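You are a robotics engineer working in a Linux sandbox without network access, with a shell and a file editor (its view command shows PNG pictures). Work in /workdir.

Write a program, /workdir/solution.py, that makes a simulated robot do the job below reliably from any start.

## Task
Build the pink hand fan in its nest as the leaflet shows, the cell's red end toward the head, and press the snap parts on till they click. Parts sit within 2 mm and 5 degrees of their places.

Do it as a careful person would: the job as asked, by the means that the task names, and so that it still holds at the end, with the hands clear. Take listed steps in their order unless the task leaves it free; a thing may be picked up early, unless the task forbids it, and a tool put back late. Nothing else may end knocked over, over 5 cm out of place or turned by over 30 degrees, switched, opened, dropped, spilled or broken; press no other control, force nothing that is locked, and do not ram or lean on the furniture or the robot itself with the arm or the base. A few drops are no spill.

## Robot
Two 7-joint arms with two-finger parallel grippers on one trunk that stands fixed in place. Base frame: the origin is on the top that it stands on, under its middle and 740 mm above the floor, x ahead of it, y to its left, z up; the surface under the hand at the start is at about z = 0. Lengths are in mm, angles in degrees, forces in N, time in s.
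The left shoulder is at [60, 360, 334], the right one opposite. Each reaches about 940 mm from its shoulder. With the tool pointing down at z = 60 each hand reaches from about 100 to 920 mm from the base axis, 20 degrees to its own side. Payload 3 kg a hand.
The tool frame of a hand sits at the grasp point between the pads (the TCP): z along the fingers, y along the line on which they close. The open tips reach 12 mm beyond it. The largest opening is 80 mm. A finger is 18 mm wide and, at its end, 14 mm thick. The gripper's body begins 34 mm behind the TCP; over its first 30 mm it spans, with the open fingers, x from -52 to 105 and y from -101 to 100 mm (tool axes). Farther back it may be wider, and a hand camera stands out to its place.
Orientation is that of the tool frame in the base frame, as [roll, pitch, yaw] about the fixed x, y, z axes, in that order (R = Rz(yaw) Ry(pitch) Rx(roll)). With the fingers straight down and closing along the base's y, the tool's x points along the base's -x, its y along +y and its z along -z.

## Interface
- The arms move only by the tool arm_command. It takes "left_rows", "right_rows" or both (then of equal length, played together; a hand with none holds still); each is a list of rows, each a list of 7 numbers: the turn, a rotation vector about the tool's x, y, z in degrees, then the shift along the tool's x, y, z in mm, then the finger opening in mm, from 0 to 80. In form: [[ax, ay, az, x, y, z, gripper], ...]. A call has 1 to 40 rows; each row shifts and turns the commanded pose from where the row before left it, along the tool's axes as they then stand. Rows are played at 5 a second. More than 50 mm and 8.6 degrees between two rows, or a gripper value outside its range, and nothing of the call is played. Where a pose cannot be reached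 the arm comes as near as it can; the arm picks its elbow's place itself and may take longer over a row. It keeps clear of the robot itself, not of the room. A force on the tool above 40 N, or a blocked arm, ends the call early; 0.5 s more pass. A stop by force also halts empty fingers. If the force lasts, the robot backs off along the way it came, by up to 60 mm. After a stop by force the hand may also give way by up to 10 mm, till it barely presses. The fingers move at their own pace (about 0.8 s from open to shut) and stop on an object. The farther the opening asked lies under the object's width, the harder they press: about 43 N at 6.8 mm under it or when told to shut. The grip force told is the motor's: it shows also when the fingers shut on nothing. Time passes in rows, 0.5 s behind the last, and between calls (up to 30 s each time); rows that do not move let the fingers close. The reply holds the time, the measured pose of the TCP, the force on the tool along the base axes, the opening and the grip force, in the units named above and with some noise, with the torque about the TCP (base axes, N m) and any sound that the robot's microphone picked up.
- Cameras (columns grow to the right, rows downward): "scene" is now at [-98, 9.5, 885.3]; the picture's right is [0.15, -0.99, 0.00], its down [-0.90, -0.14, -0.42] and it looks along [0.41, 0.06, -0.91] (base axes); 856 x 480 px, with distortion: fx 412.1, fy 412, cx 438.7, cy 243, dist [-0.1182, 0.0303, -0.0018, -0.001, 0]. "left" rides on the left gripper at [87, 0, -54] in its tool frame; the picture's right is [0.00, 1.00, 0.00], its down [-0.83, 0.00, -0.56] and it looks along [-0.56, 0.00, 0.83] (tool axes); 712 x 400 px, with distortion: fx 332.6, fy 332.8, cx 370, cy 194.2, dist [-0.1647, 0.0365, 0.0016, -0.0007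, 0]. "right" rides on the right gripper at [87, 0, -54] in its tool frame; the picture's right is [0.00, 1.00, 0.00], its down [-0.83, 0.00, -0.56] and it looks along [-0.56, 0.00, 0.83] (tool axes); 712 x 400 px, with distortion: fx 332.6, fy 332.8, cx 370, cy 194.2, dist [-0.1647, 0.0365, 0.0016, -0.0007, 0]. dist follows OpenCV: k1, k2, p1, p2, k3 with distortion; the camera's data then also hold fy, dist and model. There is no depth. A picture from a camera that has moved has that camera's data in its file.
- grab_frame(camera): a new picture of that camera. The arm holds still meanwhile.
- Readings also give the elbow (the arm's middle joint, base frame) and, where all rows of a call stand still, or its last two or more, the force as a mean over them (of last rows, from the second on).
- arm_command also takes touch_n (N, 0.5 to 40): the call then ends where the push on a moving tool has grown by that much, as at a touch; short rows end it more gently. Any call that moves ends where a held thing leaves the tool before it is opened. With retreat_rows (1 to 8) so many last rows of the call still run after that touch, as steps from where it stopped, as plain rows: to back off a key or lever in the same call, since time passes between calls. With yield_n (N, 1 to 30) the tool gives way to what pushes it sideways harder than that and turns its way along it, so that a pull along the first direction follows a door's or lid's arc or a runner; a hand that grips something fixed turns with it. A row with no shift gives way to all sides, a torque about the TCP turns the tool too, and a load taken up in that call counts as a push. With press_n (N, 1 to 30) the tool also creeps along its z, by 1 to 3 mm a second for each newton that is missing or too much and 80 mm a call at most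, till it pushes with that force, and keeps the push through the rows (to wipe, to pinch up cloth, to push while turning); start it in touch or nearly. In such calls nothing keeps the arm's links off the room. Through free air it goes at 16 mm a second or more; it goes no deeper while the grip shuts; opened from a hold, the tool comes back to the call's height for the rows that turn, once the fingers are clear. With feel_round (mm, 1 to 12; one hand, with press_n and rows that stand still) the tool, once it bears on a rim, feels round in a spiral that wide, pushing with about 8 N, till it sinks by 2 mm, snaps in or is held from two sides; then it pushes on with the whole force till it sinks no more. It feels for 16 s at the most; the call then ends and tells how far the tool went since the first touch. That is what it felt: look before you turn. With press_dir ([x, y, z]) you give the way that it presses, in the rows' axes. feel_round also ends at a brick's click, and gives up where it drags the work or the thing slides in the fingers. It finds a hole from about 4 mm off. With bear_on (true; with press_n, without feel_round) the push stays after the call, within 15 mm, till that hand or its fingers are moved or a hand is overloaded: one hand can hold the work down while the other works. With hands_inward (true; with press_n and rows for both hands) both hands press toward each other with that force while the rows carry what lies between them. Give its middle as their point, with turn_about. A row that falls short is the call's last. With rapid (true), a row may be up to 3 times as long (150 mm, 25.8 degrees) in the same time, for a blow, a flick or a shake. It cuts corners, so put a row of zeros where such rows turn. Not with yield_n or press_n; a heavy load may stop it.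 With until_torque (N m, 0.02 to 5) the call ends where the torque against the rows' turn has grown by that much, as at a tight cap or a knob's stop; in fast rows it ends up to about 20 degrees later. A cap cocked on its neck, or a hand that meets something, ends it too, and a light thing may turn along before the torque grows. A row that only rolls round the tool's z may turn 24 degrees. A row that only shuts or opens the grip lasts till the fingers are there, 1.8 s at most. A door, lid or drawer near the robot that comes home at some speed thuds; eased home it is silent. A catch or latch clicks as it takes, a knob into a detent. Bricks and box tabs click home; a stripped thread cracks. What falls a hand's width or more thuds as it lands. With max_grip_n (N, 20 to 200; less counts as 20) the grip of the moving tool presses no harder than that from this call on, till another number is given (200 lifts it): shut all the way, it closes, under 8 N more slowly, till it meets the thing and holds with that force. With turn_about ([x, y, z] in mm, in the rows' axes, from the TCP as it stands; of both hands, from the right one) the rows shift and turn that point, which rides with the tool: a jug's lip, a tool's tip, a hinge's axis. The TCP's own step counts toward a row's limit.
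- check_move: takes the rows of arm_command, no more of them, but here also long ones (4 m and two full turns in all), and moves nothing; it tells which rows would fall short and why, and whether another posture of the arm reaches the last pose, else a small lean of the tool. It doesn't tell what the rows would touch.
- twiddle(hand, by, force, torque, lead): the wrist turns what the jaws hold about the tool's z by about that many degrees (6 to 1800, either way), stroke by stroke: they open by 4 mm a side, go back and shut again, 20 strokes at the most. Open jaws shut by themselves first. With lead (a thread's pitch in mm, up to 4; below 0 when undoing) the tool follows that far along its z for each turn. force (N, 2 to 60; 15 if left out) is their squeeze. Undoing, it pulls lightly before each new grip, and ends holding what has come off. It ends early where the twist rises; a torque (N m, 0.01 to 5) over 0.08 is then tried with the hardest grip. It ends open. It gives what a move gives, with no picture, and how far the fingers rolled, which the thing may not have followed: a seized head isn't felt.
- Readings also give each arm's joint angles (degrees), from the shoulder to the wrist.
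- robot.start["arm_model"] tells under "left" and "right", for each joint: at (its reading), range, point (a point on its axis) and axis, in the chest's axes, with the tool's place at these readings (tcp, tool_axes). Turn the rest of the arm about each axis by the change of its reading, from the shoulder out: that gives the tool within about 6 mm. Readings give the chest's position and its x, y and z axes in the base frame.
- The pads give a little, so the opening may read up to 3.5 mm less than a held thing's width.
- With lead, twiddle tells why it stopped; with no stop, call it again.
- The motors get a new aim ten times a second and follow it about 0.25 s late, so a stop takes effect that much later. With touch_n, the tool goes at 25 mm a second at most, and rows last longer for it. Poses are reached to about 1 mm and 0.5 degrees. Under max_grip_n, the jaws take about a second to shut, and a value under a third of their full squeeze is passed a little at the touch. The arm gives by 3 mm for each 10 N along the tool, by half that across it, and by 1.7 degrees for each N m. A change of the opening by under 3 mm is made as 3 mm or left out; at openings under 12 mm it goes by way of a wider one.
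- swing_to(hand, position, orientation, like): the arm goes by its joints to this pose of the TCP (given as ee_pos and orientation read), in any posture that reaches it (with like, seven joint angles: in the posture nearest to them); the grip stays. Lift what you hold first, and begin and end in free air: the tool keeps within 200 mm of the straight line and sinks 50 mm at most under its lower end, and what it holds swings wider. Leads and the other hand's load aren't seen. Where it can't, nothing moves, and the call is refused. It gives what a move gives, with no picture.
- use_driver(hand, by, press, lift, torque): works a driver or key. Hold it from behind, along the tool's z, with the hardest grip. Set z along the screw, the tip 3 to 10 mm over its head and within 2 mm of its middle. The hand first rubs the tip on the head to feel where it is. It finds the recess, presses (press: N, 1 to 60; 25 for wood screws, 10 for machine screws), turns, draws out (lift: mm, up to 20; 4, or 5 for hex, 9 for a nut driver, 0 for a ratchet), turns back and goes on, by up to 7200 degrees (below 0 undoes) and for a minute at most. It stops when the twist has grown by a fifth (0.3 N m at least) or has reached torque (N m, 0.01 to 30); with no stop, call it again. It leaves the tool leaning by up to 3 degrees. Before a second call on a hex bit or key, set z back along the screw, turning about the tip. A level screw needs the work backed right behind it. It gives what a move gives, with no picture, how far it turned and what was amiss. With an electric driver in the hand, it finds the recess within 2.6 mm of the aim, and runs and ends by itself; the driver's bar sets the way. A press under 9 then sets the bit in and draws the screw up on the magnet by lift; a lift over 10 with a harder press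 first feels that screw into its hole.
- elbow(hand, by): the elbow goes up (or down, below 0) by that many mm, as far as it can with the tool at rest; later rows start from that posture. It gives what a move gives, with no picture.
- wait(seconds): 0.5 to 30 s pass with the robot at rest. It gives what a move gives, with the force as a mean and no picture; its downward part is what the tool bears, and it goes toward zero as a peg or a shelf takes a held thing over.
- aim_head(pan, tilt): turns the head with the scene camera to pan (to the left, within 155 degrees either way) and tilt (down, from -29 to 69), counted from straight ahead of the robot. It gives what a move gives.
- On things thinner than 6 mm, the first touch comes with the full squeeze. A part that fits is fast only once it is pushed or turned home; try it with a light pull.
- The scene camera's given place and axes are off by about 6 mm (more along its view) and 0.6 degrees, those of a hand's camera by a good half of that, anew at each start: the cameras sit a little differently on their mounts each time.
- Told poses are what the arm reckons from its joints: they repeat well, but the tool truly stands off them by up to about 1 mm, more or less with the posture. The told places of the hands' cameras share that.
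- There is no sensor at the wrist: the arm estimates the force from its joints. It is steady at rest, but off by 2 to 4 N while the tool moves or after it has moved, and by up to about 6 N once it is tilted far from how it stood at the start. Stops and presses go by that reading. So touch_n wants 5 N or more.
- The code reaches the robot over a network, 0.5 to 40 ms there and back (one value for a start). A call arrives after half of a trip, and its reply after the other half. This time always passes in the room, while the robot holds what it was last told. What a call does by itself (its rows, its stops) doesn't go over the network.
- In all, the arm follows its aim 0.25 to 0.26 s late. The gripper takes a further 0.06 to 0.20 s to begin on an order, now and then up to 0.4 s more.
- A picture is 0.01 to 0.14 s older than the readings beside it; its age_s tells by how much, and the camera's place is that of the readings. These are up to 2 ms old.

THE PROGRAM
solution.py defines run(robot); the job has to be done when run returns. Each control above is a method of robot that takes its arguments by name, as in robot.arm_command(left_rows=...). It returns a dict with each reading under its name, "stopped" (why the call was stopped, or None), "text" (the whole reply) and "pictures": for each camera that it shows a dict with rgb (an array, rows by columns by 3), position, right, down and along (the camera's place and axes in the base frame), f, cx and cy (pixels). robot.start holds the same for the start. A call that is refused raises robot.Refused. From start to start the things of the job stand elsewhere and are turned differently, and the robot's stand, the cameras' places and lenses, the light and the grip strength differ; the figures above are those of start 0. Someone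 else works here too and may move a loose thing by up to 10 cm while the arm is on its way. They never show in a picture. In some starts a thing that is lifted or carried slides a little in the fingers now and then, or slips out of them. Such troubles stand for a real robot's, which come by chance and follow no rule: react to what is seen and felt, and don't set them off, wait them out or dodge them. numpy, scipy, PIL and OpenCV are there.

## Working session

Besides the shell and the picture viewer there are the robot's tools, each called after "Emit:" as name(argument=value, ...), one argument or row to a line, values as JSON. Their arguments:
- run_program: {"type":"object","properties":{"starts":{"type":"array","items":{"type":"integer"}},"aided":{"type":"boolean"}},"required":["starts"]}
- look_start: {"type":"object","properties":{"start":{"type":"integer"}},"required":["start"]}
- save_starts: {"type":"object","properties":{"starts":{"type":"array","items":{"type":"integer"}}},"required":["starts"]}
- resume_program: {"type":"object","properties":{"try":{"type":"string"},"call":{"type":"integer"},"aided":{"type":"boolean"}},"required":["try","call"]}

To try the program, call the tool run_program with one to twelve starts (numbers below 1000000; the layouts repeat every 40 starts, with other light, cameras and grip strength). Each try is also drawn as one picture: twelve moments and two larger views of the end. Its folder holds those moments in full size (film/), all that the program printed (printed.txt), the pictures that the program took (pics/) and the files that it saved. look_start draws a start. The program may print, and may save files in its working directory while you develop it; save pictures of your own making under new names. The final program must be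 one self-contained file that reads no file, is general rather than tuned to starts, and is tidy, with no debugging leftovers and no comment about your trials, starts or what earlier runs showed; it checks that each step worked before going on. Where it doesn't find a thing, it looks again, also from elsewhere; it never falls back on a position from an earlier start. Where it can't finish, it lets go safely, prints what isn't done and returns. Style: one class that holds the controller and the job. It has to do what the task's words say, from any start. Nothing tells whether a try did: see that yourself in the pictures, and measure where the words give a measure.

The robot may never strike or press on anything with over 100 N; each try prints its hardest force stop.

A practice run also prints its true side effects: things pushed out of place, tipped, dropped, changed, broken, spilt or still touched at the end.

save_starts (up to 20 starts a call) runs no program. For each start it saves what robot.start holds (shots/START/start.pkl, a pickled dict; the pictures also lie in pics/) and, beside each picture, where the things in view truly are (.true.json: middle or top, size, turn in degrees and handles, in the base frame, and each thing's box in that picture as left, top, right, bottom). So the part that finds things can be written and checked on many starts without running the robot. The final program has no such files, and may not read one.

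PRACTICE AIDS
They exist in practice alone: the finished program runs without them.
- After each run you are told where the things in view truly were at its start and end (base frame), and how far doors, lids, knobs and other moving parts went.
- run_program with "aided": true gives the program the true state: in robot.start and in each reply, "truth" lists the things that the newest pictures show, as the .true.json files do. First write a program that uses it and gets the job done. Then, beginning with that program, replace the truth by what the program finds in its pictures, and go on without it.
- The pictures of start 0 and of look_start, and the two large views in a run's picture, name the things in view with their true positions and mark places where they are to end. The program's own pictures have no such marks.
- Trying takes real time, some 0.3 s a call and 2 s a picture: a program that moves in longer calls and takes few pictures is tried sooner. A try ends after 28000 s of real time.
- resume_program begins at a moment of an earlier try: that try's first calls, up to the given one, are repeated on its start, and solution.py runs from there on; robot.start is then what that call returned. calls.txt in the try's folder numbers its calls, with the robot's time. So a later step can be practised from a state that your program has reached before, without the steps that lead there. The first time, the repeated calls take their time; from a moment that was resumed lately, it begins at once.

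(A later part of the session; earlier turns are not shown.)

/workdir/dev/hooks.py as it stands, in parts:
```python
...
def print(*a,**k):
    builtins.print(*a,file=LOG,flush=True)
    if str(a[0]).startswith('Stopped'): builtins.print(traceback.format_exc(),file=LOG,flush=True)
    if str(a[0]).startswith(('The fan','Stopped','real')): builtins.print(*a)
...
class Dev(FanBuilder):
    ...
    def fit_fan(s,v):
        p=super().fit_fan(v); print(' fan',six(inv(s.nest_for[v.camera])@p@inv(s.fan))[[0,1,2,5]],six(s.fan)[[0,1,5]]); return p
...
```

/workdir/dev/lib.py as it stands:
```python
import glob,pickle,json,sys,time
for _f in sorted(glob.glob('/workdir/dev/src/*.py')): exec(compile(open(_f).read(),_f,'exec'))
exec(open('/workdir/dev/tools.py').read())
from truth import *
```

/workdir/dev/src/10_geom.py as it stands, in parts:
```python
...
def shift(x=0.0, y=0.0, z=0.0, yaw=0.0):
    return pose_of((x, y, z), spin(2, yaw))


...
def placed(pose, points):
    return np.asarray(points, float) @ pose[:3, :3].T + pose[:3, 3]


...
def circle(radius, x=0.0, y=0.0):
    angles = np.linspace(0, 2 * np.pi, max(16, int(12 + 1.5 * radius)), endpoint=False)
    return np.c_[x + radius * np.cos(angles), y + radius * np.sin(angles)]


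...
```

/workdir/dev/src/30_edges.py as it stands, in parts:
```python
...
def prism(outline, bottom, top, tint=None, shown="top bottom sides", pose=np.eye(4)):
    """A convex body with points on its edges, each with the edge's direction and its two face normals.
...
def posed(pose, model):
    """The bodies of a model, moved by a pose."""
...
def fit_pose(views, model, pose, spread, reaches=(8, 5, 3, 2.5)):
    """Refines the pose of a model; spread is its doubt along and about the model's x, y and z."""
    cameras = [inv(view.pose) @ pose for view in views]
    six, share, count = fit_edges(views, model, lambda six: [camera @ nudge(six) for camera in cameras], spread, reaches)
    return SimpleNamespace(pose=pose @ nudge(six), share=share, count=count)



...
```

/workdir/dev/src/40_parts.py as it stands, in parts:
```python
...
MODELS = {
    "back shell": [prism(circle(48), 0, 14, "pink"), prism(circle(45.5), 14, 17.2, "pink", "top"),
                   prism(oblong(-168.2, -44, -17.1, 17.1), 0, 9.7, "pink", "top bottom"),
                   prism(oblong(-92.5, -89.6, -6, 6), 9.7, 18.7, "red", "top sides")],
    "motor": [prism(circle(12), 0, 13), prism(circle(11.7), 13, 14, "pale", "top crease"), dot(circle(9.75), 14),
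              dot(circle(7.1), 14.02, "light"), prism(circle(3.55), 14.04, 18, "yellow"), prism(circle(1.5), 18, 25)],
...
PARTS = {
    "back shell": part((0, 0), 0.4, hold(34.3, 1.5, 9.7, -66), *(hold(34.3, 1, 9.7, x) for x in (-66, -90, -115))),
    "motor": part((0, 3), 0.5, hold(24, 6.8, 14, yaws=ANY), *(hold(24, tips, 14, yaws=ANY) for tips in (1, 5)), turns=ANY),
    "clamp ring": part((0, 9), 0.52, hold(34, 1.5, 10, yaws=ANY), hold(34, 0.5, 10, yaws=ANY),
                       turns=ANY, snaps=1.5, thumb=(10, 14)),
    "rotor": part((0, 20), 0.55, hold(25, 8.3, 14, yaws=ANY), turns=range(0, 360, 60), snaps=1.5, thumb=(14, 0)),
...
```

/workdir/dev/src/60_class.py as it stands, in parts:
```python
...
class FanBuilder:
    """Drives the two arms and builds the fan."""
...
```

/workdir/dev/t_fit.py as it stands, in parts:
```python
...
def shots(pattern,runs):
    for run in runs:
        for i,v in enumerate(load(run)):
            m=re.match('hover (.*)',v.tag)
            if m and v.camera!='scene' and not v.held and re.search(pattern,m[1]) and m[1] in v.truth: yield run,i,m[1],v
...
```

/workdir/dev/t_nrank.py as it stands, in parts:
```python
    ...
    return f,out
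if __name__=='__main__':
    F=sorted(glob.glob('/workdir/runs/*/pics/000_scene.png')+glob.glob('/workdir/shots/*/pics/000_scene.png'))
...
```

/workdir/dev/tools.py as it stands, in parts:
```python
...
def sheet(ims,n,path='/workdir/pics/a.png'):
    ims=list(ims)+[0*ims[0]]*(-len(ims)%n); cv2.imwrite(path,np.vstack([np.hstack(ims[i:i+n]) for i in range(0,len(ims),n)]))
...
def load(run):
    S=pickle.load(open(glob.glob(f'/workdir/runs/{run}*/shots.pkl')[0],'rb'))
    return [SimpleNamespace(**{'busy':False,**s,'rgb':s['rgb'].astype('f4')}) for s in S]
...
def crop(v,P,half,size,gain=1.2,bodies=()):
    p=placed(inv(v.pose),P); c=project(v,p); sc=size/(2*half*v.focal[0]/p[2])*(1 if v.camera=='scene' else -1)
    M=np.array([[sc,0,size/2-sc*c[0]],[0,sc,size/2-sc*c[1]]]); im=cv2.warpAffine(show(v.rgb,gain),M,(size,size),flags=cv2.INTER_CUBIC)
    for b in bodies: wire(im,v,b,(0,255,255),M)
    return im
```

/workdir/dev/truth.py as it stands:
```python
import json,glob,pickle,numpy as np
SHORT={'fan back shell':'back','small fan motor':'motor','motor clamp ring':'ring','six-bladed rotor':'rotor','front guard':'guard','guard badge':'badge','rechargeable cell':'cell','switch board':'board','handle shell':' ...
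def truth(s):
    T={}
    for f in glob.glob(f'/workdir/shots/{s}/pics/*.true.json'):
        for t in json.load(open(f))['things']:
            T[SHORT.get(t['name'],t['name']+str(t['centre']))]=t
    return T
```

Emit:
run_program(
  starts=[284,287,288,289,290,291,292,293,294,295,297,299],
  aided=true,
)

```text
start 284: the program ran to its end; ended at 639 s after 481 calls; force stops 1, the hardest at 45 N; side effects: none; picture: runs/038_start284/film.png
truly, at the start (base frame, mm): fan back shell middle [267.0, 193.0, 10.0], turned -97.0 degrees; small fan motor middle [184.0, -254.0, 13.0], turned -90.0 degrees; switch board middle [368.0, -349.0, 16.0], turned -122.0 degrees; motor clamp ring middle [47.0, -85.0, 5.0], turned 50.0 degrees; six-bladed rotor middle [321.0, -243.0, 7.0], turned 18.0 degrees; front guard middle [505.0, 345.0, 16.0], turned -177.0 degrees; guard badge middle [259.0, -343.0, 5.0], turned -112.0 degrees; rechargeable cell middle [343.0, -100.0, 9.0], turned 178.0 degrees; handle shell middle [44.0, 191.0, 9.0], turned -49.0 degrees; push button middle [352.0, -344.0, 5.0], turned -14.0 degrees; hand fan leaflet middle [519.0, 30.0, 133.0], turned -90.0 degrees; unfinished fan middle [281.0, -463.0, 34.0], turned -93.0 degrees; unfinished fan middle [366.0, -547.0, 34.0], turned -87.0 degrees; unfinished fan middle [366.0, -628.0, 34.0], turned -92.0 degrees; unfinished fan middle [191.0, -549.0, 34.0], turned -85.0 degrees; unfinished fan middle [191.0, -622.0, 34.0], turned -94.0 degrees
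truly, at the end (base frame, mm): fan back shell middle [253.0, 31.0, 20.0], turned -90.0 degrees; switch board middle [242.0, 31.0, 34.0], turned -90.0 degrees; six-bladed rotor middle [313.0, 30.0, 37.0], turned 33.0 degrees; front guard middle [313.0, 31.0, 40.0], turned -117.0 degrees; guard badge middle [313.0, 31.0, 53.0], turned 8.0 degrees; rechargeable cell middle [187.0, 31.0, 25.0], turned -90.0 degrees; handle shell middle [205.0, 31.0, 29.0], turned -90.0 degrees; push button middle [246.0, 31.0, 43.0], turned -75.0 degrees
The fan is built.
real 649 cpu 100

start 287: the program ran to its end; ended at 520 s after 432 calls; force stops 0; side effects: none; picture: runs/038_start287/film.png
truly, at the start (base frame, mm): fan back shell middle [371.0, 79.0, 10.0], turned -98.0 degrees; small fan motor middle [441.0, -237.0, 13.0], turned 75.0 degrees; switch board middle [269.0, -375.0, 10.0], turned 133.0 degrees; motor clamp ring middle [404.0, -169.0, 5.0], turned -153.0 degrees; six-bladed rotor middle [363.0, -359.0, 7.0], turned 86.0 degrees; front guard middle [422.0, 219.0, 16.0], turned 175.0 degrees; guard badge middle [309.0, -456.0, 5.0], turned -163.0 degrees; rechargeable cell middle [422.0, -70.0, 19.0], turned 23.0 degrees; handle shell middle [140.0, 211.0, 9.0], turned 100.0 degrees; push button middle [478.0, -175.0, 5.0], turned -63.0 degrees; hand fan leaflet middle [623.0, -60.0, 133.0], turned -90.0 degrees; unfinished fan middle [381.0, -563.0, 34.0], turned -93.0 degrees; unfinished fan middle [466.0, -647.0, 34.0], turned -87.0 degrees; unfinished fan middle [291.0, -649.0, 34.0], turned -85.0 degrees; unfinished fan middle [466.0, -728.0, 34.0], turned -92.0 degrees; unfinished fan middle [291.0, -722.0, 34.0], turned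 -94.0 degrees
truly, at the end (base frame, mm): fan back shell middle [354.0, -70.0, 20.0], turned -90.0 degrees; motor clamp ring middle [414.0, -70.0, 24.0], turned -73.0 degrees; six-bladed rotor middle [414.0, -70.0, 37.0], turned 90.0 degrees; front guard middle [414.0, -70.0, 40.0], turned 175.0 degrees; guard badge middle [414.0, -70.0, 53.0], turned 57.0 degrees; rechargeable cell middle [288.0, -70.0, 24.0], turned -90.0 degrees; handle shell middle [305.0, -70.0, 29.0], turned -90.0 degrees; push button middle [346.0, -69.0, 43.0], turned -43.0 degrees
The fan is built.
real 558 cpu 64

start 288: the program ran to its end; ended at 511 s after 426 calls; force stops 0; side effects: none; picture: runs/038_start288/film.png
truly, at the start (base frame, mm): fan back shell middle [328.0, 114.0, 10.0], turned -102.0 degrees; small fan motor middle [380.0, -349.0, 13.0], turned 98.0 degrees; switch board middle [452.0, -212.0, 10.0], turned -141.0 degrees; motor clamp ring middle [149.0, -139.0, 5.0], turned 32.0 degrees; six-bladed rotor middle [492.0, -431.0, 7.0], turned 73.0 degrees; front guard middle [517.0, 267.0, 16.0], turned -135.0 degrees; guard badge middle [178.0, -234.0, 5.0], turned 38.0 degrees; rechargeable cell middle [474.0, -119.0, 19.0], turned 167.0 degrees; handle shell middle [221.0, 279.0, 9.0], turned -156.0 degrees; push button middle [383.0, -215.0, 5.0], turned -61.0 degrees; hand fan leaflet middle [627.0, -70.0, 133.0], turned -90.0 degrees; unfinished fan middle [381.0, -563.0, 34.0], turned -93.0 degrees; unfinished fan middle [466.0, -647.0, 34.0], turned -87.0 degrees; unfinished fan middle [466.0, -728.0, 34.0], turned -92.0 degrees; unfinished fan middle [291.0, -649.0, 34.0], turned -85.0 degrees; unfinished fan middle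 [291.0, -722.0, 34.0], turned -94.0 degrees
truly, at the end (base frame, mm): fan back shell middle [354.0, -70.0, 20.0], turned -90.0 degrees; switch board middle [342.0, -70.0, 34.0], turned -90.0 degrees; six-bladed rotor middle [413.0, -71.0, 37.0], turned 92.0 degrees; front guard middle [414.0, -71.0, 40.0], turned -115.0 degrees; guard badge middle [414.0, -71.0, 53.0], turned 139.0 degrees; rechargeable cell middle [288.0, -70.0, 24.0], turned -90.0 degrees; handle shell middle [305.0, -70.0, 29.0], turned -90.0 degrees; push button middle [346.0, -70.0, 43.0], turned 154.0 degrees
The fan is built.
real 552 cpu 64

start 289: the program ran to its end; ended at 528 s after 425 calls; force stops 0; side effects: none; picture: runs/038_start289/film.png
truly, at the start (base frame, mm): fan back shell middle [361.0, 213.0, 10.0], turned -102.0 degrees; small fan motor middle [412.0, -299.0, 13.0], turned 78.0 degrees; switch board middle [217.0, -228.0, 10.0], turned 97.0 degrees; motor clamp ring middle [425.0, -78.0, 5.0], turned 73.0 degrees; six-bladed rotor middle [550.0, -281.0, 7.0], turned 82.0 degrees; front guard middle [466.0, 361.0, 16.0], turned -76.0 degrees; guard badge middle [137.0, -80.0, 5.0], turned 129.0 degrees; rechargeable cell middle [290.0, -384.0, 9.0], turned -91.0 degrees; handle shell middle [260.0, 352.0, 9.0], turned -124.0 degrees; push button middle [191.0, 84.0, 5.0], turned 25.0 degrees; hand fan leaflet middle [627.0, 30.0, 133.0], turned -90.0 degrees; cell rest middle [288.0, -135.0, 9.0], turned -90.0 degrees; unfinished fan middle [381.0, -463.0, 34.0], turned -93.0 degrees; unfinished fan middle [466.0, -547.0, 34.0], turned -87.0 degrees
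truly, at the end (base frame, mm): fan back shell middle [352.0, 30.0, 20.0], turned -90.0 degrees; six-bladed rotor middle [412.0, 30.0, 37.0], turned 150.0 degrees; front guard middle [412.0, 30.0, 40.0], turned -79.0 degrees; guard badge middle [412.0, 30.0, 53.0], turned 129.0 degrees; rechargeable cell middle [286.0, 29.0, 24.0], turned -90.0 degrees; handle shell middle [304.0, 30.0, 29.0], turned -90.0 degrees; push button middle [346.0, 30.0, 43.0], turned 5.0 degrees
The fan is built.
real 548 cpu 63

start 290: the program ran to its end; ended at 571 s after 464 calls; force stops 0; side effects: none; picture: runs/038_start290/film.png
truly, at the start (base frame, mm): fan back shell middle [307.0, 236.0, 10.0], turned -82.0 degrees; small fan motor middle [357.0, -206.0, 13.0], turned -144.0 degrees; switch board middle [307.0, -262.0, 10.0], turned -88.0 degrees; motor clamp ring middle [392.0, -24.0, 5.0], turned -104.0 degrees; six-bladed rotor middle [42.0, -204.0, 7.0], turned -46.0 degrees; front guard middle [373.0, 409.0, 16.0], turned -30.0 degrees; guard badge middle [113.0, 25.0, 5.0], turned -159.0 degrees; rechargeable cell middle [361.0, -86.0, 9.0], turned -43.0 degrees; handle shell middle [27.0, 206.0, 9.0], turned 10.0 degrees; push button middle [381.0, -279.0, 5.0], turned 60.0 degrees; hand fan leaflet middle [556.0, 70.0, 133.0], turned -88.0 degrees; unfinished fan middle [331.0, -413.0, 34.0], turned -93.0 degrees; unfinished fan middle [416.0, -497.0, 34.0], turned -87.0 degrees; cell rest middle [238.0, -85.0, 9.0], turned -90.0 degrees
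truly, at the end (base frame, mm): fan back shell middle [302.0, 80.0, 20.0], turned -90.0 degrees; switch board middle [292.0, 80.0, 34.0], turned -90.0 degrees; six-bladed rotor middle [362.0, 80.0, 37.0], turned 90.0 degrees; front guard middle [362.0, 80.0, 40.0], turned -90.0 degrees; guard badge middle [362.0, 80.0, 53.0], turned -53.0 degrees; rechargeable cell middle [236.0, 80.0, 24.0], turned -90.0 degrees; handle shell middle [254.0, 80.0, 29.0], turned -90.0 degrees; push button middle [296.0, 80.0, 43.0], turned 121.0 degrees
The fan is built.
real 574 cpu 69

start 291: the program ran to its end; ended at 503 s after 405 calls; force stops 0; side effects: none; picture: runs/038_start291/film.png
truly, at the start (base frame, mm): fan back shell middle [373.0, 203.0, 10.0], turned -93.0 degrees; small fan motor middle [383.0, -315.0, 13.0], turned 179.0 degrees; switch board middle [350.0, -260.0, 10.0], turned 112.0 degrees; motor clamp ring middle [340.0, -230.0, 5.0], turned -40.0 degrees; six-bladed rotor middle [125.0, -150.0, 7.0], turned 29.0 degrees; front guard middle [456.0, 390.0, 16.0], turned -167.0 degrees; guard badge middle [217.0, -302.0, 5.0], turned 60.0 degrees; rechargeable cell middle [346.0, -10.0, 19.0], turned -162.0 degrees; handle shell middle [308.0, 384.0, 9.0], turned -175.0 degrees; hand fan leaflet middle [613.0, 30.0, 133.0], turned -92.0 degrees; unfinished fan middle [381.0, -463.0, 34.0], turned -93.0 degrees; unfinished fan middle [466.0, -547.0, 34.0], turned -87.0 degrees; cell rest middle [288.0, -135.0, 9.0], turned -90.0 degrees; unfinished fan middle [466.0, -628.0, 34.0], turned -92.0 degrees
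truly, at the end (base frame, mm): fan back shell middle [353.0, 30.0, 20.0], turned -90.0 degrees; switch board middle [341.0, 30.0, 34.0], turned -89.0 degrees; six-bladed rotor middle [413.0, 30.0, 37.0], turned 90.0 degrees; front guard middle [413.0, 30.0, 40.0], turned 133.0 degrees; guard badge middle [413.0, 30.0, 53.0], turned -160.0 degrees; rechargeable cell middle [287.0, 30.0, 24.0], turned -90.0 degrees; handle shell middle [305.0, 30.0, 29.0], turned -90.0 degrees; push button middle [345.0, 31.0, 43.0], turned 22.0 degrees
The fan is built.
real 543 cpu 64

start 292: the program ran to its end; ended at 497 s after 418 calls; force stops 0; side effects: none; picture: runs/038_start292/film.png
truly, at the start (base frame, mm): fan back shell middle [364.0, 71.0, 10.0], turned -107.0 degrees; small fan motor middle [459.0, -219.0, 13.0], turned 113.0 degrees; switch board middle [487.0, -373.0, 10.0], turned 88.0 degrees; motor clamp ring middle [276.0, -334.0, 5.0], turned -137.0 degrees; six-bladed rotor middle [570.0, -372.0, 7.0], turned -121.0 degrees; front guard middle [406.0, 220.0, 16.0], turned -97.0 degrees; guard badge middle [416.0, -363.0, 5.0], turned 106.0 degrees; rechargeable cell middle [104.0, -165.0, 9.0], turned -29.0 degrees; handle shell middle [233.0, 255.0, 9.0], turned 73.0 degrees; push button middle [315.0, -434.0, 5.0], turned 48.0 degrees; hand fan leaflet middle [627.0, -70.0, 133.0], turned -90.0 degrees; unfinished fan middle [381.0, -563.0, 34.0], turned -93.0 degrees; unfinished fan middle [466.0, -647.0, 34.0], turned -87.0 degrees; cell rest middle [288.0, -235.0, 9.0], turned -90.0 degrees; unfinished fan middle [291.0, -649.0, 34.0], turned -85.0 degrees; unfinished fan middle [466.0, -728.0, 34.0], turned -92.0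 degrees
truly, at the end (base frame, mm): fan back shell middle [354.0, -70.0, 20.0], turned -90.0 degrees; six-bladed rotor middle [414.0, -69.0, 37.0], turned -149.0 degrees; front guard middle [414.0, -69.0, 40.0], turned -153.0 degrees; guard badge middle [414.0, -69.0, 53.0], turned 146.0 degrees; rechargeable cell middle [288.0, -70.0, 24.0], turned -90.0 degrees; handle shell middle [305.0, -70.0, 29.0], turned -90.0 degrees; push button middle [346.0, -70.0, 43.0], turned -12.0 degrees
The fan is built.
real 511 cpu 49

start 293: the program ran to its end; ended at 574 s after 439 calls; force stops 0; side effects: none; picture: runs/038_start293/film.png
truly, at the start (base frame, mm): fan back shell middle [289.0, 215.0, 10.0], turned -111.0 degrees; small fan motor middle [79.0, -145.0, 13.0], turned 157.0 degrees; switch board middle [331.0, 90.0, 20.0], turned 162.0 degrees; motor clamp ring middle [226.0, -241.0, 5.0], turned 166.0 degrees; six-bladed rotor middle [471.0, -288.0, 7.0], turned -75.0 degrees; front guard middle [266.0, 426.0, 16.0], turned -166.0 degrees; guard badge middle [424.0, -169.0, 5.0], turned -58.0 degrees; rechargeable cell middle [311.0, 11.0, 19.0], turned 10.0 degrees; handle shell middle [531.0, 375.0, 9.0], turned -129.0 degrees; push button middle [186.0, 103.0, 5.0], turned 53.0 degrees; hand fan leaflet middle [608.0, 31.0, 133.0], turned -87.0 degrees; cell rest middle [288.0, -135.0, 9.0], turned -90.0 degrees; unfinished fan middle [381.0, -463.0, 34.0], turned -93.0 degrees
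truly, at the end (base frame, mm): fan back shell middle [354.0, 30.0, 20.0], turned -90.0 degrees; six-bladed rotor middle [413.0, 30.0, 37.0], turned -90.0 degrees; front guard middle [414.0, 30.0, 40.0], turned 34.0 degrees; guard badge middle [414.0, 30.0, 53.0], turned -38.0 degrees; rechargeable cell middle [288.0, 30.0, 24.0], turned 91.0 degrees; handle shell middle [305.0, 30.0, 29.0], turned -90.0 degrees; push button middle [346.0, 30.0, 43.0], turned -28.0 degrees
The fan is built.
real 599 cpu 77

start 294: the program ran to its end; ended at 584 s after 477 calls; force stops 0; side effects: none; picture: runs/038_start294/film.png
truly, at the start (base frame, mm): fan back shell middle [373.0, 150.0, 10.0], turned -90.0 degrees; small fan motor middle [165.0, -224.0, 13.0], turned -13.0 degrees; switch board middle [392.0, -140.0, 20.0], turned 140.0 degrees; motor clamp ring middle [389.0, -141.0, 5.0], turned -117.0 degrees; six-bladed rotor middle [541.0, -281.0, 7.0], turned -175.0 degrees; front guard middle [447.0, 413.0, 16.0], turned -136.0 degrees; guard badge middle [307.0, -354.0, 5.0], turned 10.0 degrees; rechargeable cell middle [304.0, -91.0, 12.0], turned -13.0 degrees; handle shell middle [175.0, 218.0, 9.0], turned -121.0 degrees; push button middle [130.0, -93.0, 5.0], turned -148.0 degrees; hand fan leaflet middle [609.0, 53.0, 133.0], turned -86.0 degrees; unfinished fan middle [381.0, -463.0, 34.0], turned -93.0 degrees; unfinished fan middle [466.0, -547.0, 34.0], turned -87.0 degrees; cell rest middle [292.0, -149.0, 9.0], turned -103.0 degrees
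truly, at the end (base frame, mm): fan back shell middle [353.0, 30.0, 20.0], turned -90.0 degrees; switch board middle [342.0, 30.0, 34.0], turned -89.0 degrees; motor clamp ring middle [413.0, 30.0, 24.0], turned -56.0 degrees; six-bladed rotor middle [414.0, 30.0, 37.0], turned 156.0 degrees; front guard middle [413.0, 30.0, 40.0], turned -138.0 degrees; guard badge middle [413.0, 30.0, 53.0], turned 110.0 degrees; handle shell middle [305.0, 30.0, 29.0], turned -90.0 degrees; push button middle [346.0, 30.0, 43.0], turned -68.0 degrees
The fan is built.
real 580 cpu 69

start 295: the program ran to its end; ended at 529 s after 433 calls; force stops 0; side effects: none; picture: runs/038_start295/film.png
truly, at the start (base frame, mm): fan back shell middle [354.0, 202.0, 10.0], turned -72.0 degrees; small fan motor middle [177.0, -11.0, 13.0], turned -102.0 degrees; switch board middle [474.0, -227.0, 10.0], turned 118.0 degrees; motor clamp ring middle [498.0, -296.0, 5.0], turned 95.0 degrees; six-bladed rotor middle [127.0, -233.0, 7.0], turned 5.0 degrees; front guard middle [590.0, 398.0, 16.0], turned -133.0 degrees; guard badge middle [359.0, -223.0, 5.0], turned -113.0 degrees; rechargeable cell middle [410.0, 44.0, 19.0], turned 96.0 degrees; handle shell middle [375.0, 362.0, 9.0], turned -180.0 degrees; push button middle [452.0, -114.0, 5.0], turned -137.0 degrees; hand fan leaflet middle [607.0, 40.0, 133.0], turned -86.0 degrees; unfinished fan middle [381.0, -463.0, 34.0], turned -93.0 degrees; unfinished fan middle [466.0, -547.0, 34.0], turned -87.0 degrees
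truly, at the end (base frame, mm): fan back shell middle [354.0, 29.0, 20.0], turned -90.0 degrees; switch board middle [342.0, 29.0, 34.0], turned -90.0 degrees; motor clamp ring middle [414.0, 29.0, 24.0], turned 135.0 degrees; six-bladed rotor middle [413.0, 29.0, 37.0], turned 149.0 degrees; front guard middle [414.0, 29.0, 40.0], turned -173.0 degrees; guard badge middle [414.0, 29.0, 53.0], turned -113.0 degrees; handle shell middle [305.0, 29.0, 29.0], turned -90.0 degrees; push button middle [346.0, 29.0, 43.0], turned -116.0 degrees
The fan is built.
real 558 cpu 61

start 297: the program ran to its end; ended at 666 s after 522 calls; force stops 1, the hardest at 57 N; side effects: none; picture: runs/038_start297/film.png
truly, at the start (base frame, mm): fan back shell middle [227.0, 223.0, 10.0], turned -76.0 degrees; small fan motor middle [59.0, -153.0, 13.0], turned -37.0 degrees; switch board middle [165.0, 26.0, 16.0], turned 167.0 degrees; motor clamp ring middle [379.0, -70.0, 5.0], turned -111.0 degrees; six-bladed rotor middle [322.0, -209.0, 7.0], turned -51.0 degrees; front guard middle [487.0, 422.0, 16.0], turned 112.0 degrees; guard badge middle [56.0, -237.0, 5.0], turned -179.0 degrees; rechargeable cell middle [312.0, 78.0, 19.0], turned -74.0 degrees; handle shell middle [307.0, 403.0, 9.0], turned -171.0 degrees; push button middle [408.0, -338.0, 5.0], turned 129.0 degrees; hand fan leaflet middle [557.0, 77.0, 133.0], turned -88.0 degrees; cell rest middle [238.0, -85.0, 9.0], turned -90.0 degrees; unfinished fan middle [331.0, -413.0, 34.0], turned -93.0 degrees
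truly, at the end (base frame, mm): fan back shell middle [303.0, 81.0, 20.0], turned -90.0 degrees; six-bladed rotor middle [363.0, 81.0, 37.0], turned -28.0 degrees; front guard middle [363.0, 81.0, 40.0], turned 53.0 degrees; guard badge middle [363.0, 81.0, 53.0], turned -101.0 degrees; handle shell middle [255.0, 81.0, 29.0], turned -90.0 degrees; push button middle [296.0, 81.0, 43.0], turned -131.0 degrees
The fan is built.
real 644 cpu 85

start 299: the program ran to its end; ended at 552 s after 457 calls; force stops 1, the hardest at 43 N; side effects: none; picture: runs/038_start299/film.png
truly, at the start (base frame, mm): fan back shell middle [356.0, 191.0, 10.0], turned -90.0 degrees; small fan motor middle [196.0, 54.0, 13.0], turned 171.0 degrees; switch board middle [387.0, -139.0, 13.0], turned -71.0 degrees; motor clamp ring middle [244.0, -352.0, 5.0], turned 130.0 degrees; six-bladed rotor middle [433.0, -346.0, 7.0], turned 17.0 degrees; front guard middle [604.0, 365.0, 16.0], turned -96.0 degrees; guard badge middle [227.0, -164.0, 5.0], turned -111.0 degrees; rechargeable cell middle [262.0, -21.0, 19.0], turned -140.0 degrees; handle shell middle [420.0, 353.0, 9.0], turned 22.0 degrees; push button middle [466.0, -183.0, 5.0], turned 17.0 degrees; unfinished fan middle [381.0, -463.0, 34.0], turned -93.0 degrees; hand fan leaflet middle [598.0, -32.0, 133.0], turned -89.0 degrees; cell rest middle [327.0, -116.0, 9.0], turned -91.0 degrees; unfinished fan middle [466.0, -548.0, 34.0], turned -87.0 degrees; unfinished fan middle [291.0, -549.0, 34.0], turned -85.0 degrees; unfinished fan middle [466.0, -628.0, 34.0], turned -92.0 degrees
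truly, at the end (base frame, mm): fan back shell middle [354.0, 30.0, 20.0], turned -90.0 degrees; switch board middle [341.0, 29.0, 34.0], turned -90.0 degrees; motor clamp ring middle [414.0, 30.0, 24.0], turned -90.0 degrees; six-bladed rotor middle [413.0, 30.0, 37.0], turned 31.0 degrees; front guard middle [414.0, 30.0, 40.0], turned -96.0 degrees; guard badge middle [414.0, 30.0, 53.0], turned -91.0 degrees; handle shell middle [305.0, 30.0, 29.0], turned -90.0 degrees; push button middle [345.0, 29.0, 43.0], turned 9.0 degrees
The fan is built.
real 558 cpu 67
```

```bash
cd /workdir; cat > dev/t_final.py <<'E'
import glob,pickle,sys,numpy as np
np.set_printoptions(suppress=True,linewidth=200,precision=1)
rows=[]
for f in sorted(sum((glob.glob(f'/workdir/runs/{r}_start*/shots.pkl') for r in sys.argv[1:]),[])):
    if 'The fan is built' not in open(f.replace('shots.pkl','log.txt')).read(): continue
    S=pickle.load(open(f,'rb')); T=S[-1]['truth']
    if not T: continue
    c=lambda n:np.array(T[n]['centre'])
    sh=c('back shell')
    print(f.split('/')[3],'shell',sh[:2],'board',(c('switch board')-sh)[:2],T['switch board']['yaw'],'cover',(c('handle shell')-sh)[:2],'guard',(c('front guard')-sh)[:2])
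E
python dev/t_final.py 038 | head -12; dev/tl 038 290 "===== cell" 45 150 | grep -vE "grip |fit |take"; ls runs/038_start290; python - <<'E'
import pickle
S=pickle.load(open('/workdir/runs/038_start290/shots.pkl','rb'))
print(S[-1]['truth']['switch board'])
E
```

```text
038_start284 shell [253.  31.] board [-12.   0.] -90.0 cover [-49.   0.] guard [60.  0.]
038_start287 shell [354. -70.] board [-12.   0.] -90.0 cover [-49.   0.] guard [60.  0.]
038_start288 shell [353. -71.] board [-12.   1.] -90.0 cover [-48.   1.] guard [60.  0.]
038_start289 shell [353.  30.] board [-10.   0.] -90.0 cover [-48.   0.] guard [60. -1.]
038_start290 shell [302.  80.] board [-10.   0.] -90.0 cover [-48.   0.] guard [60.  0.]
038_start291 shell [353.  30.] board [-12.  -1.] -91.0 cover [-49.   0.] guard [60.  0.]
038_start292 shell [354. -70.] board [-12.   0.] -90.0 cover [-49.   0.] guard [60.  1.]
038_start293 shell [353.  30.] board [-12.   0.] -90.0 cover [-48.   0.] guard [60.  0.]
038_start294 shell [353.  30.] board [-12.   0.] -89.0 cover [-48.   0.] guard [60.  0.]
038_start295 shell [354.  29.] board [-12.   1.] -89.0 cover [-49.   0.] guard [60.  0.]
038_start297 shell [303.  81.] board [-12.   0.] -90.0 cover [-48.   0.] guard [60.  0.]
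038_start299 shell [354.  30.] board [-13.  -1.] -91.0 cover [-49.   0.] guard [60.  0.]
===== cell 285 384.2
 gripped [-0.03  0.01  0.09 -0.04] ('TRUE', [0.5, -0.3, 9.7], 0, 0)
 slide True [-0.  0.  0.] [0.8 0.8 0.8 0.8] ('TRUE', [-0.9, -0.5, 9.8], 0, 0)
 fan [-0.09  0.13  0.28  0.03] [0.4  0.48 0.36]
 lower 5.6 [[0.0, 0.0, -0.5], [0.1, 0.3, 0.3], [0.1, 0.2, 8.6]] [ 1.3 -1.   2.1] 307
 press True 5.6/2 5.5/8 5.5/9 4.9/9 2.2/6 1.5/10 1.4/12 -0.0/9 -0.1/5 [0.03 0.35]
 insert True ([237.0, 80.0, 24.0], [15.0, 33.0], -90.0, 0)
===== switch board 318 419.3
 gripped [0.03 0.04 0.05 0.23] ('TRUE', [3.4, -0.3, 6.0], 0, 0)
 slide True [-0. -0.  0.] [0.84 0.84 0.84 0.84] ('TRUE', [3.4, -0.3, 6.3], 0, 0)
 fan [-0.03 -0.07 -0.01  0.  ] [-0.2   0.09  0.06]
 lower 0.2 [[0.4, 0.3, -0.4], [-1.0, -0.1, 0.1], [-0.5, 0.1, 3.2]] [-0.1  1.3  3.1] 343
 press False 0.2/6 0.2/9 0.1/12 0.1/19 0.9/2 [-0.17  0.08]
 insert True ([291.0, 80.0, 34.0], [24.0, 44.0], -90.0, 0)
===== handle shell 350 459.1
 handy? handle shell [262. 230.] 45 ('right', 51, np.True_)
 lower 0.0 [[0.3, -0.3, -0.1], [0.1, 0.4, -0.6], [0.1, -0.1, 8.0]] [0.1 0.6 2.8] 370
 aside handle shell True [262.42 230.23  45.33]
 gripped [ 0.14  0.03 -0.16 -0.09] ('TRUE', [0.1, -1.1, 7.5], 0, 0)
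 slide True [ 0.  0. -0.] [0.65 0.65 0.65 0.65] ('TRUE', [-0.2, 0.2, 7.8], 0, 0)
 fan [ 0.04 -0.13  0.16 -0.03] [ 0.02 -0.04  0.03]
 lower 1.1 [[0.3, 0.4, -0.7], [0.1, 0.6, 0.5], [0.4, 0.8, 4.1]] [-1.   0.7  2.6] 394
 press True 1.0/5 1.0/8 0.9/10 0.8/15 0.8/17 0.7/20 0.7/23 -0.3/24 -0.3/8 [-0.09  0.68]
 insert True ([254.0, 80.0, 29.0], [20.0, 38.0], -90.0, 0)
===== push button 405 533.0
 gripped [-0.02  0.04 -0.17  0.  ] ('TRUE', [-0.4, 0.2, 9.3], 0, 30)
calls.txt
film
film.png
log.txt
pics
printed.txt
shots.pkl
solution.py
{'name': 'switch board', 'centre': [292.0, 80.0, 34.0], 'size': [24.0, 32.0, 20.0], 'yaw': -90.0, 'tilt': 2, 'foot_top_z': [23.0, 44.0]}
```

```bash
cd /workdir && cat > dev/t_final.py <<'E'
import glob,pickle,sys,numpy as np,collections
np.set_printoptions(suppress=True,linewidth=200,precision=1)
C=collections.Counter()
for f in sorted(sum((glob.glob(f'/workdir/runs/{r}_start*/shots.pkl') for r in sys.argv[1:]),[])):
    if 'The fan is built' not in open(f.replace('shots.pkl','log.txt')).read(): continue
    S=pickle.load(open(f,'rb'))
    if not S[-1]['truth']: continue
    out=[]
    for tag in ('over switch board','over handle shell','over push button'):
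        T=[s for s in S if s['tag']==tag][-1]['truth']; c=lambda n:np.array(T[n]['centre'])
        out.append((int(c('back shell')[0]),int(c('switch board')[0]-c('back shell')[0]),T['switch board']['tilt']))
    C[(out[1][1],out[2][1])]+=1
    if abs(out[2][1]+12)>1 or out[2][2]>1 or abs(out[1][1]+12)>1: print(f.split('/')[3],out[0][0],out[1:])
print(sorted(C.items()))
E
python dev/t_final.py 025 026 027 032 033 036 037 038; cd dev; cat > t_x.py <<'E'
from lib import *
ims=[]
for run in ('038_start290','038_start289','038_start292'):
    S=load(run)
    for tag in ('over switch board','over handle shell','hover push button','over push button'):
        L=[v for v in S if v.tag==tag]; v=L[-1]
        if tag.startswith('hover'): continue
        ims.append(crop(v,placed(v.nest,(-68,0,30)),38,400,1.1))
sheet(ims,3)
E
python t_x.py
```

```text
026_start158 353 [(353, -12, 0), (353, -10, 2)]
036_start265 353 [(353, -12, 0), (353, -10, 1)]
036_start273 353 [(353, -13, 0), (353, -13, 5)]
037_start276 353 [(354, -13, 0), (353, -14, 1)]
038_start289 353 [(353, -12, 0), (353, -10, 1)]
038_start290 303 [(303, -12, 0), (302, -10, 2)]
[((-13, -14), 1), ((-13, -13), 2), ((-13, -12), 2), ((-12, -13), 15), ((-12, -12), 37), ((-12, -11), 4), ((-12, -10), 4), ((-11, -13), 1), ((-11, -12), 13), ((-11, -11), 2)]
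```

View /workdir/pics/a.png

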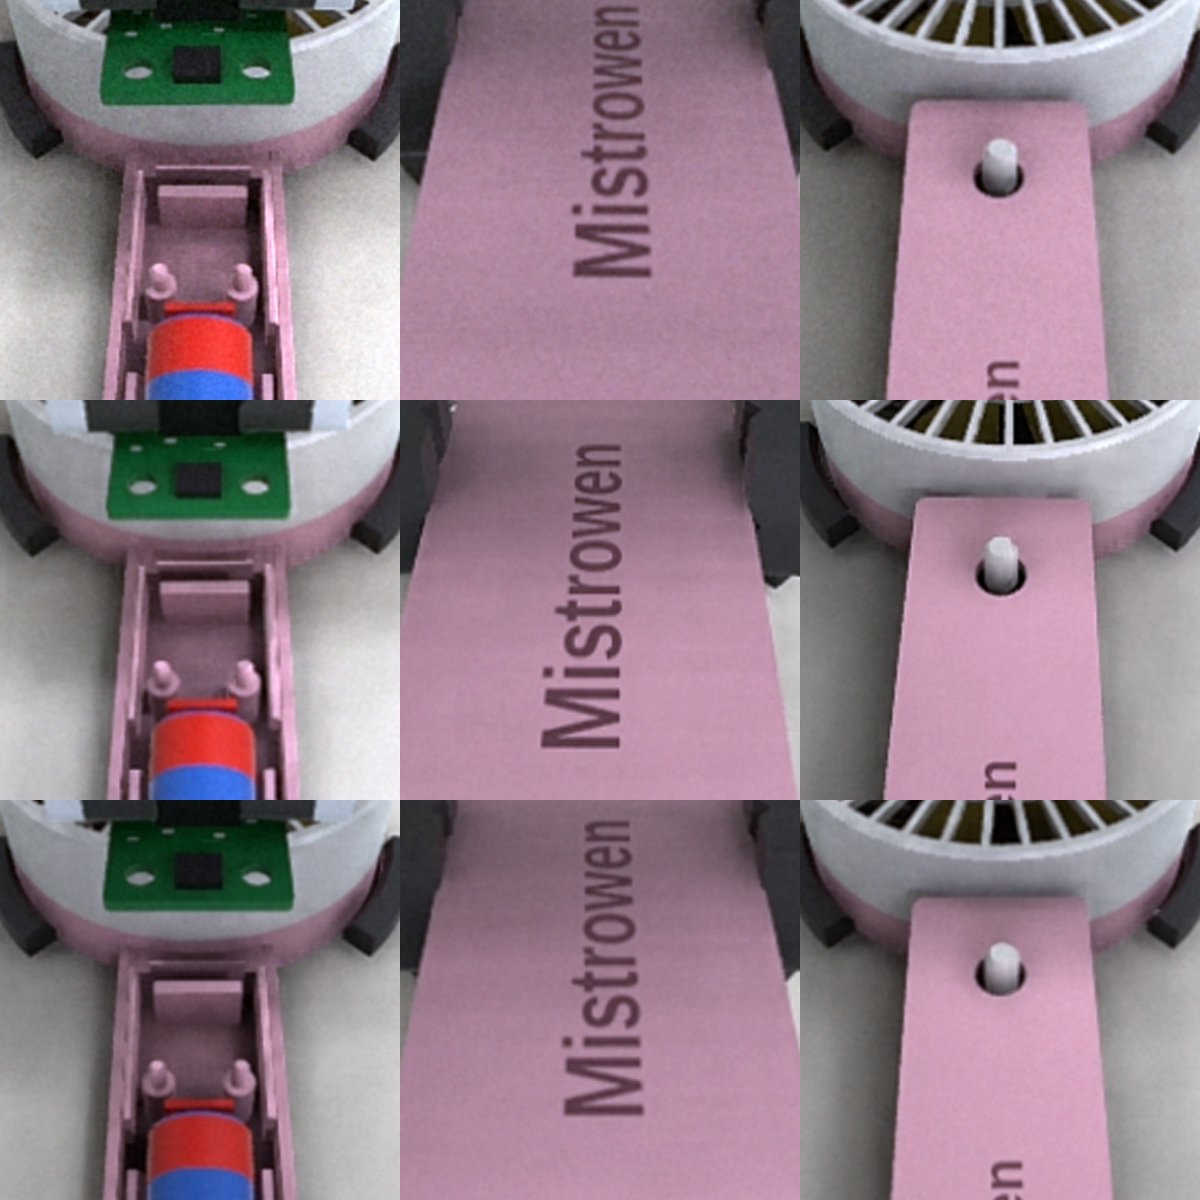

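```bash
cd /workdir/dev && cat > t_stem.py <<'E'
from lib import *
import re,multiprocessing as mp
STEM=[prism(circle(3),27.7,32.8,'light','top sides crease')]
def one(f):
    log=open(f.replace('shots.pkl','log.txt')).read()
    if 'The fan is built' not in log: return
    S=[SimpleNamespace(**s) for s in pickle.load(open(f,'rb'))]
    def fanpose(v,built):
        v.rgb=v.rgb.astype('f4'); b=FanBuilder.__new__(FanBuilder); b.built=built; b.nest_for=v.nest_for; b.fan=v.fan
        v.covers=v.covers+posed(inv(v.mount)@v.held['pose'],MODELS[v.held['name']]); p=b.fit_fan(v); return p,b.fan
    v=[s for s in S if s.tag=='over push button'][-1]; u=[s for s in S if s.tag=='over handle shell'][-1]; w=[s for s in S if s.tag=='over switch board'][-1]
    p,fv=fanpose(v,v.built); _,fu=fanpose(u,u.built); _,fw=fanpose(w,w.built)
    cov=fit_pose([v],posed(PARTS['handle shell'].seat,MODELS['handle shell']),p,[1,1,.02,.01,.01,.5],(4,2.5,2.5))
    st=fit_pose([v],posed(shift(-68),STEM),cov.pose,[2,2,.02,.01,.01,.01],(6,4,2.5,2.5))
    seg=log[log.rindex('===== handle shell'):log.rindex('===== push button')]
    pr=re.findall(r' press (.*)',seg); low=re.findall(r' lower (\S+)',seg)[-1]
    T=v.truth; t=T and (int(T['switch board']['centre'][0]-T['back shell']['centre'][0]),T['switch board']['tilt'],T['switch board']['foot_top_z'])
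    return f.split('/')[3][:3]+f.split('/')[3][9:],(inv(cov.pose)@st.pose)[:2,3],st.share,(inv(p)@cov.pose)[:2,3],fw[:2,3],fv[:2,3],t,low,pr[-1][-44:],u.camera[0]
if __name__=='__main__':
    F=sorted(sum((glob.glob(f'/workdir/runs/{r}_start*/shots.pkl') for r in sys.argv[1:]),[]))
    R=[r for r in mp.Pool(2).map(one,F,1) if r]
    R.sort(key=lambda r:r[1][0]); np.set_printoptions(precision=1)
    X=np.array([r[1] for r in R]); print(len(R),np.median(X,0),np.sort(X[:,0]),np.sort(X[:,1]))
    for r in R[:7]+R[len(R)//2:len(R)//2+3]+R[-7:]: print(r[0],'stem',r[1],round(r[2],1),'cov',r[3],'fan',r[4],r[5],*r[6:])
E
time python t_stem.py 026 027 032 033 036 037 038
```

```text
73 [-0.2 -0.2] [-2.5 -2.4 -2.3 -2.3 -2.2 -2.2 -2.1 -2.  -2.  -2.  -1.9 -1.9 -1.9 -1.8 -1.8 -1.4 -1.3 -1.1 -1.1 -0.9 -0.8 -0.8 -0.8 -0.7 -0.6 -0.6 -0.5 -0.5 -0.5 -0.5 -0.4 -0.4 -0.4 -0.3 -0.3 -0.2 -0.2 -0.2 -0.2
 -0.2 -0.2 -0.2 -0.2 -0.1 -0.1 -0.1 -0.1 -0.1 -0.1 -0.1 -0.  -0.  -0.  -0.  -0.   0.   0.   0.   0.   0.1  0.1  0.1  0.1  0.1  0.1  0.2  0.2  0.2  0.2  0.2  0.3  0.3  0.4] [-1.1 -1.  -0.8 -0.8 -0.8 -0.7 -0.6 -0.6 -0.6 -0.6 -0.6 -0.6 -0.5 -0.5 -0.5 -0.4 -0.4 -0.4 -0.4 -0.4 -0.4 -0.3 -0.3 -0.3 -0.3 -0.3 -0.3 -0.3 -0.3 -0.3 -0.2 -0.2 -0.2 -0.2 -0.2 -0.2 -0.2 -0.2 -0.2
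 -0.2 -0.1 -0.1 -0.1 -0.1 -0.1 -0.1 -0.1 -0.1 -0.   0.   0.   0.1  0.1  0.1  0.1  0.1  0.2  0.2  0.2  0.2  0.2  0.2  0.2  0.2  0.3  0.3  0.3  0.3  0.3  0.4  0.4  0.5  0.5]
036273 stem [-2.5 -0.2] 0.7 cov [-0.3  0.1] fan [ 0.1 -0.2] [-0.  -0.4] (-13, 5, [22.0, 44.0]) 1.0 9/8 0.7/11 0.7/14 -0.2/15 -0.2/2 [0.12 0.08] r
036270 stem [-2.4  0.2] 0.7 cov [-0.2  0.6] fan [-0.5 -0.2] [-0.2 -0.3] (-12, 0, [24.0, 44.0]) 1.6 /16 1.1/17 1.0/20 0.2/20 0.2/8 [-0.07  0.88] r
037276 stem [-2.3  0. ] 0.7 cov [-0.1 -0.1] fan [0.4 0.6] [0.1 0.4] (-14, 1, [23.0, 44.0]) 1.0 0 0.8/12 0.7/18 -0.5/18 -0.4/5 [ 0.15 -0.34] r
033224 stem [-2.3 -0.2] 0.7 cov [-0.3  0.1] fan [-0.2  0.2] [-0.1 -0.1] (-12, 0, [24.0, 44.0]) 1.3 2 1.0/12 0.9/15 -0.2/19 0.3/-1 [-0.78  0.16] l
038292 stem [-2.2 -0.2] 0.6 cov [-0.2 -0.3] fan [0.6 0.9] [0.5 0.8] (-12, 0, [24.0, 44.0]) 1.2 0/9 0.9/11 0.8/18 -0.3/19 -0.2/2 [-0.2  0.2] r
033229 stem [-2.2 -0.5] 0.5 cov [-0.2  0.5] fan [ 0.2 -0.9] [ 0.4 -0.4] (-12, 0, [24.0, 44.0]) 1.2 6 0.9/18 0.8/21 -0.2/22 -0.1/5 [-0.04  0.74] r
032202 stem [-2.1 -0.5] 0.7 cov [-0.2 -0.3] fan [ 0.4 -0.1] [0.5 0. ] (-11, 1, [23.0, 44.0]) 1.1 0 0.9/15 0.8/17 -0.0/18 -0.0/4 [-0.16 -0.15] l
033231 stem [-0.2 -0.4] 0.7 cov [-0.2  0.5] fan [ 0.7 -0.5] [ 0.5 -0.6] (-13, 0, [24.0, 44.0]) 1.1 7 0.8/12 0.7/15 -0.3/16 -0.3/3 [-0.24 -0.01] r
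027121 stem [-0.2 -0.6] 0.4 cov [-0.1  0.6] fan [-0.3 -0.3] [-0.1 -0.6] (-12, 0, [24.0, 44.0]) 1.3 /7 1.1/11 1.0/15 0.1/23 2.7/-1 [ 0.02 -0.32] l
033216 stem [-0.2  0.3] 0.6 cov [-0.3 -0.2] fan [-0.4  0.3] [0.3 0.7] (-12, 0, [24.0, 44.0]) 0.7 8 0.4/19 0.4/21 -0.7/22 -0.5/3 [ 0.57 -0.01] r
036269 stem [ 0.2 -0.1] 0.6 cov [-0.1  0.3] fan [ 0.3 -0.3] [0.3 0. ] (-12, 0, [24.0, 44.0]) 1.2 17 0.9/20 0.9/22 -0.1/23 0.0/5 [-0.21  0.39] r
036268 stem [ 0.2 -0.6] 0.6 cov [-0.3 -0. ] fan [-0.2  0.4] [0.5 0.6] (-12, 0, [24.0, 44.0]) 1.0 8/9 0.7/13 0.6/16 -0.3/18 -0.2/4 [0.15 0.09] r
027130 stem [ 0.2 -1.1] 0.6 cov [-0.1  0.7] fan [-0.2 -0.2] [ 0.4 -0.6] (-12, 0, [24.0, 44.0]) 1.6 0/14 0.9/16 0.8/19 -0.1/22 0.1/4 [0.26 0.37] r
033234 stem [0.2 0.2] 0.6 cov [-0.1 -0.4] fan [ 0.1 -0. ] [0.2 0. ] (-12, 0, [24.0, 44.0]) 1.0 9 0.7/15 0.7/17 -0.2/18 -0.1/4 [-0.34 -0.38] l
037267 stem [ 0.3 -0.1] 0.6 cov [-0.4  0.4] fan [-0.3 -0.1] [-0.6 -0.3] (-12, 0, [24.0, 44.0]) 0.9 0 0.6/14 0.5/19 -0.7/25 2.3/-2 [-0.23 -0.26] l
032212 stem [ 0.3 -0.5] 0.7 cov [-0.2  0.4] fan [0.8 0.8] [0.5 0.8] (-12, 0, [24.0, 44.0]) 1.0  0.7/15 0.6/19 -0.3/21 -0.1/-1 [-0.07  0.02] r
026157 stem [ 0.4 -0.4] 0.5 cov [-0.2  0.1] fan [ 0.7 -0.1] [0.5 0.3] (-12, 0, [24.0, 44.0]) 1.1 .0/6 0.9/8 0.8/13 0.0/15 0.1/2 [-0.06 -0.25] r
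real	0m21.972s
user	0m40.643s
sys	0m1.252s
```

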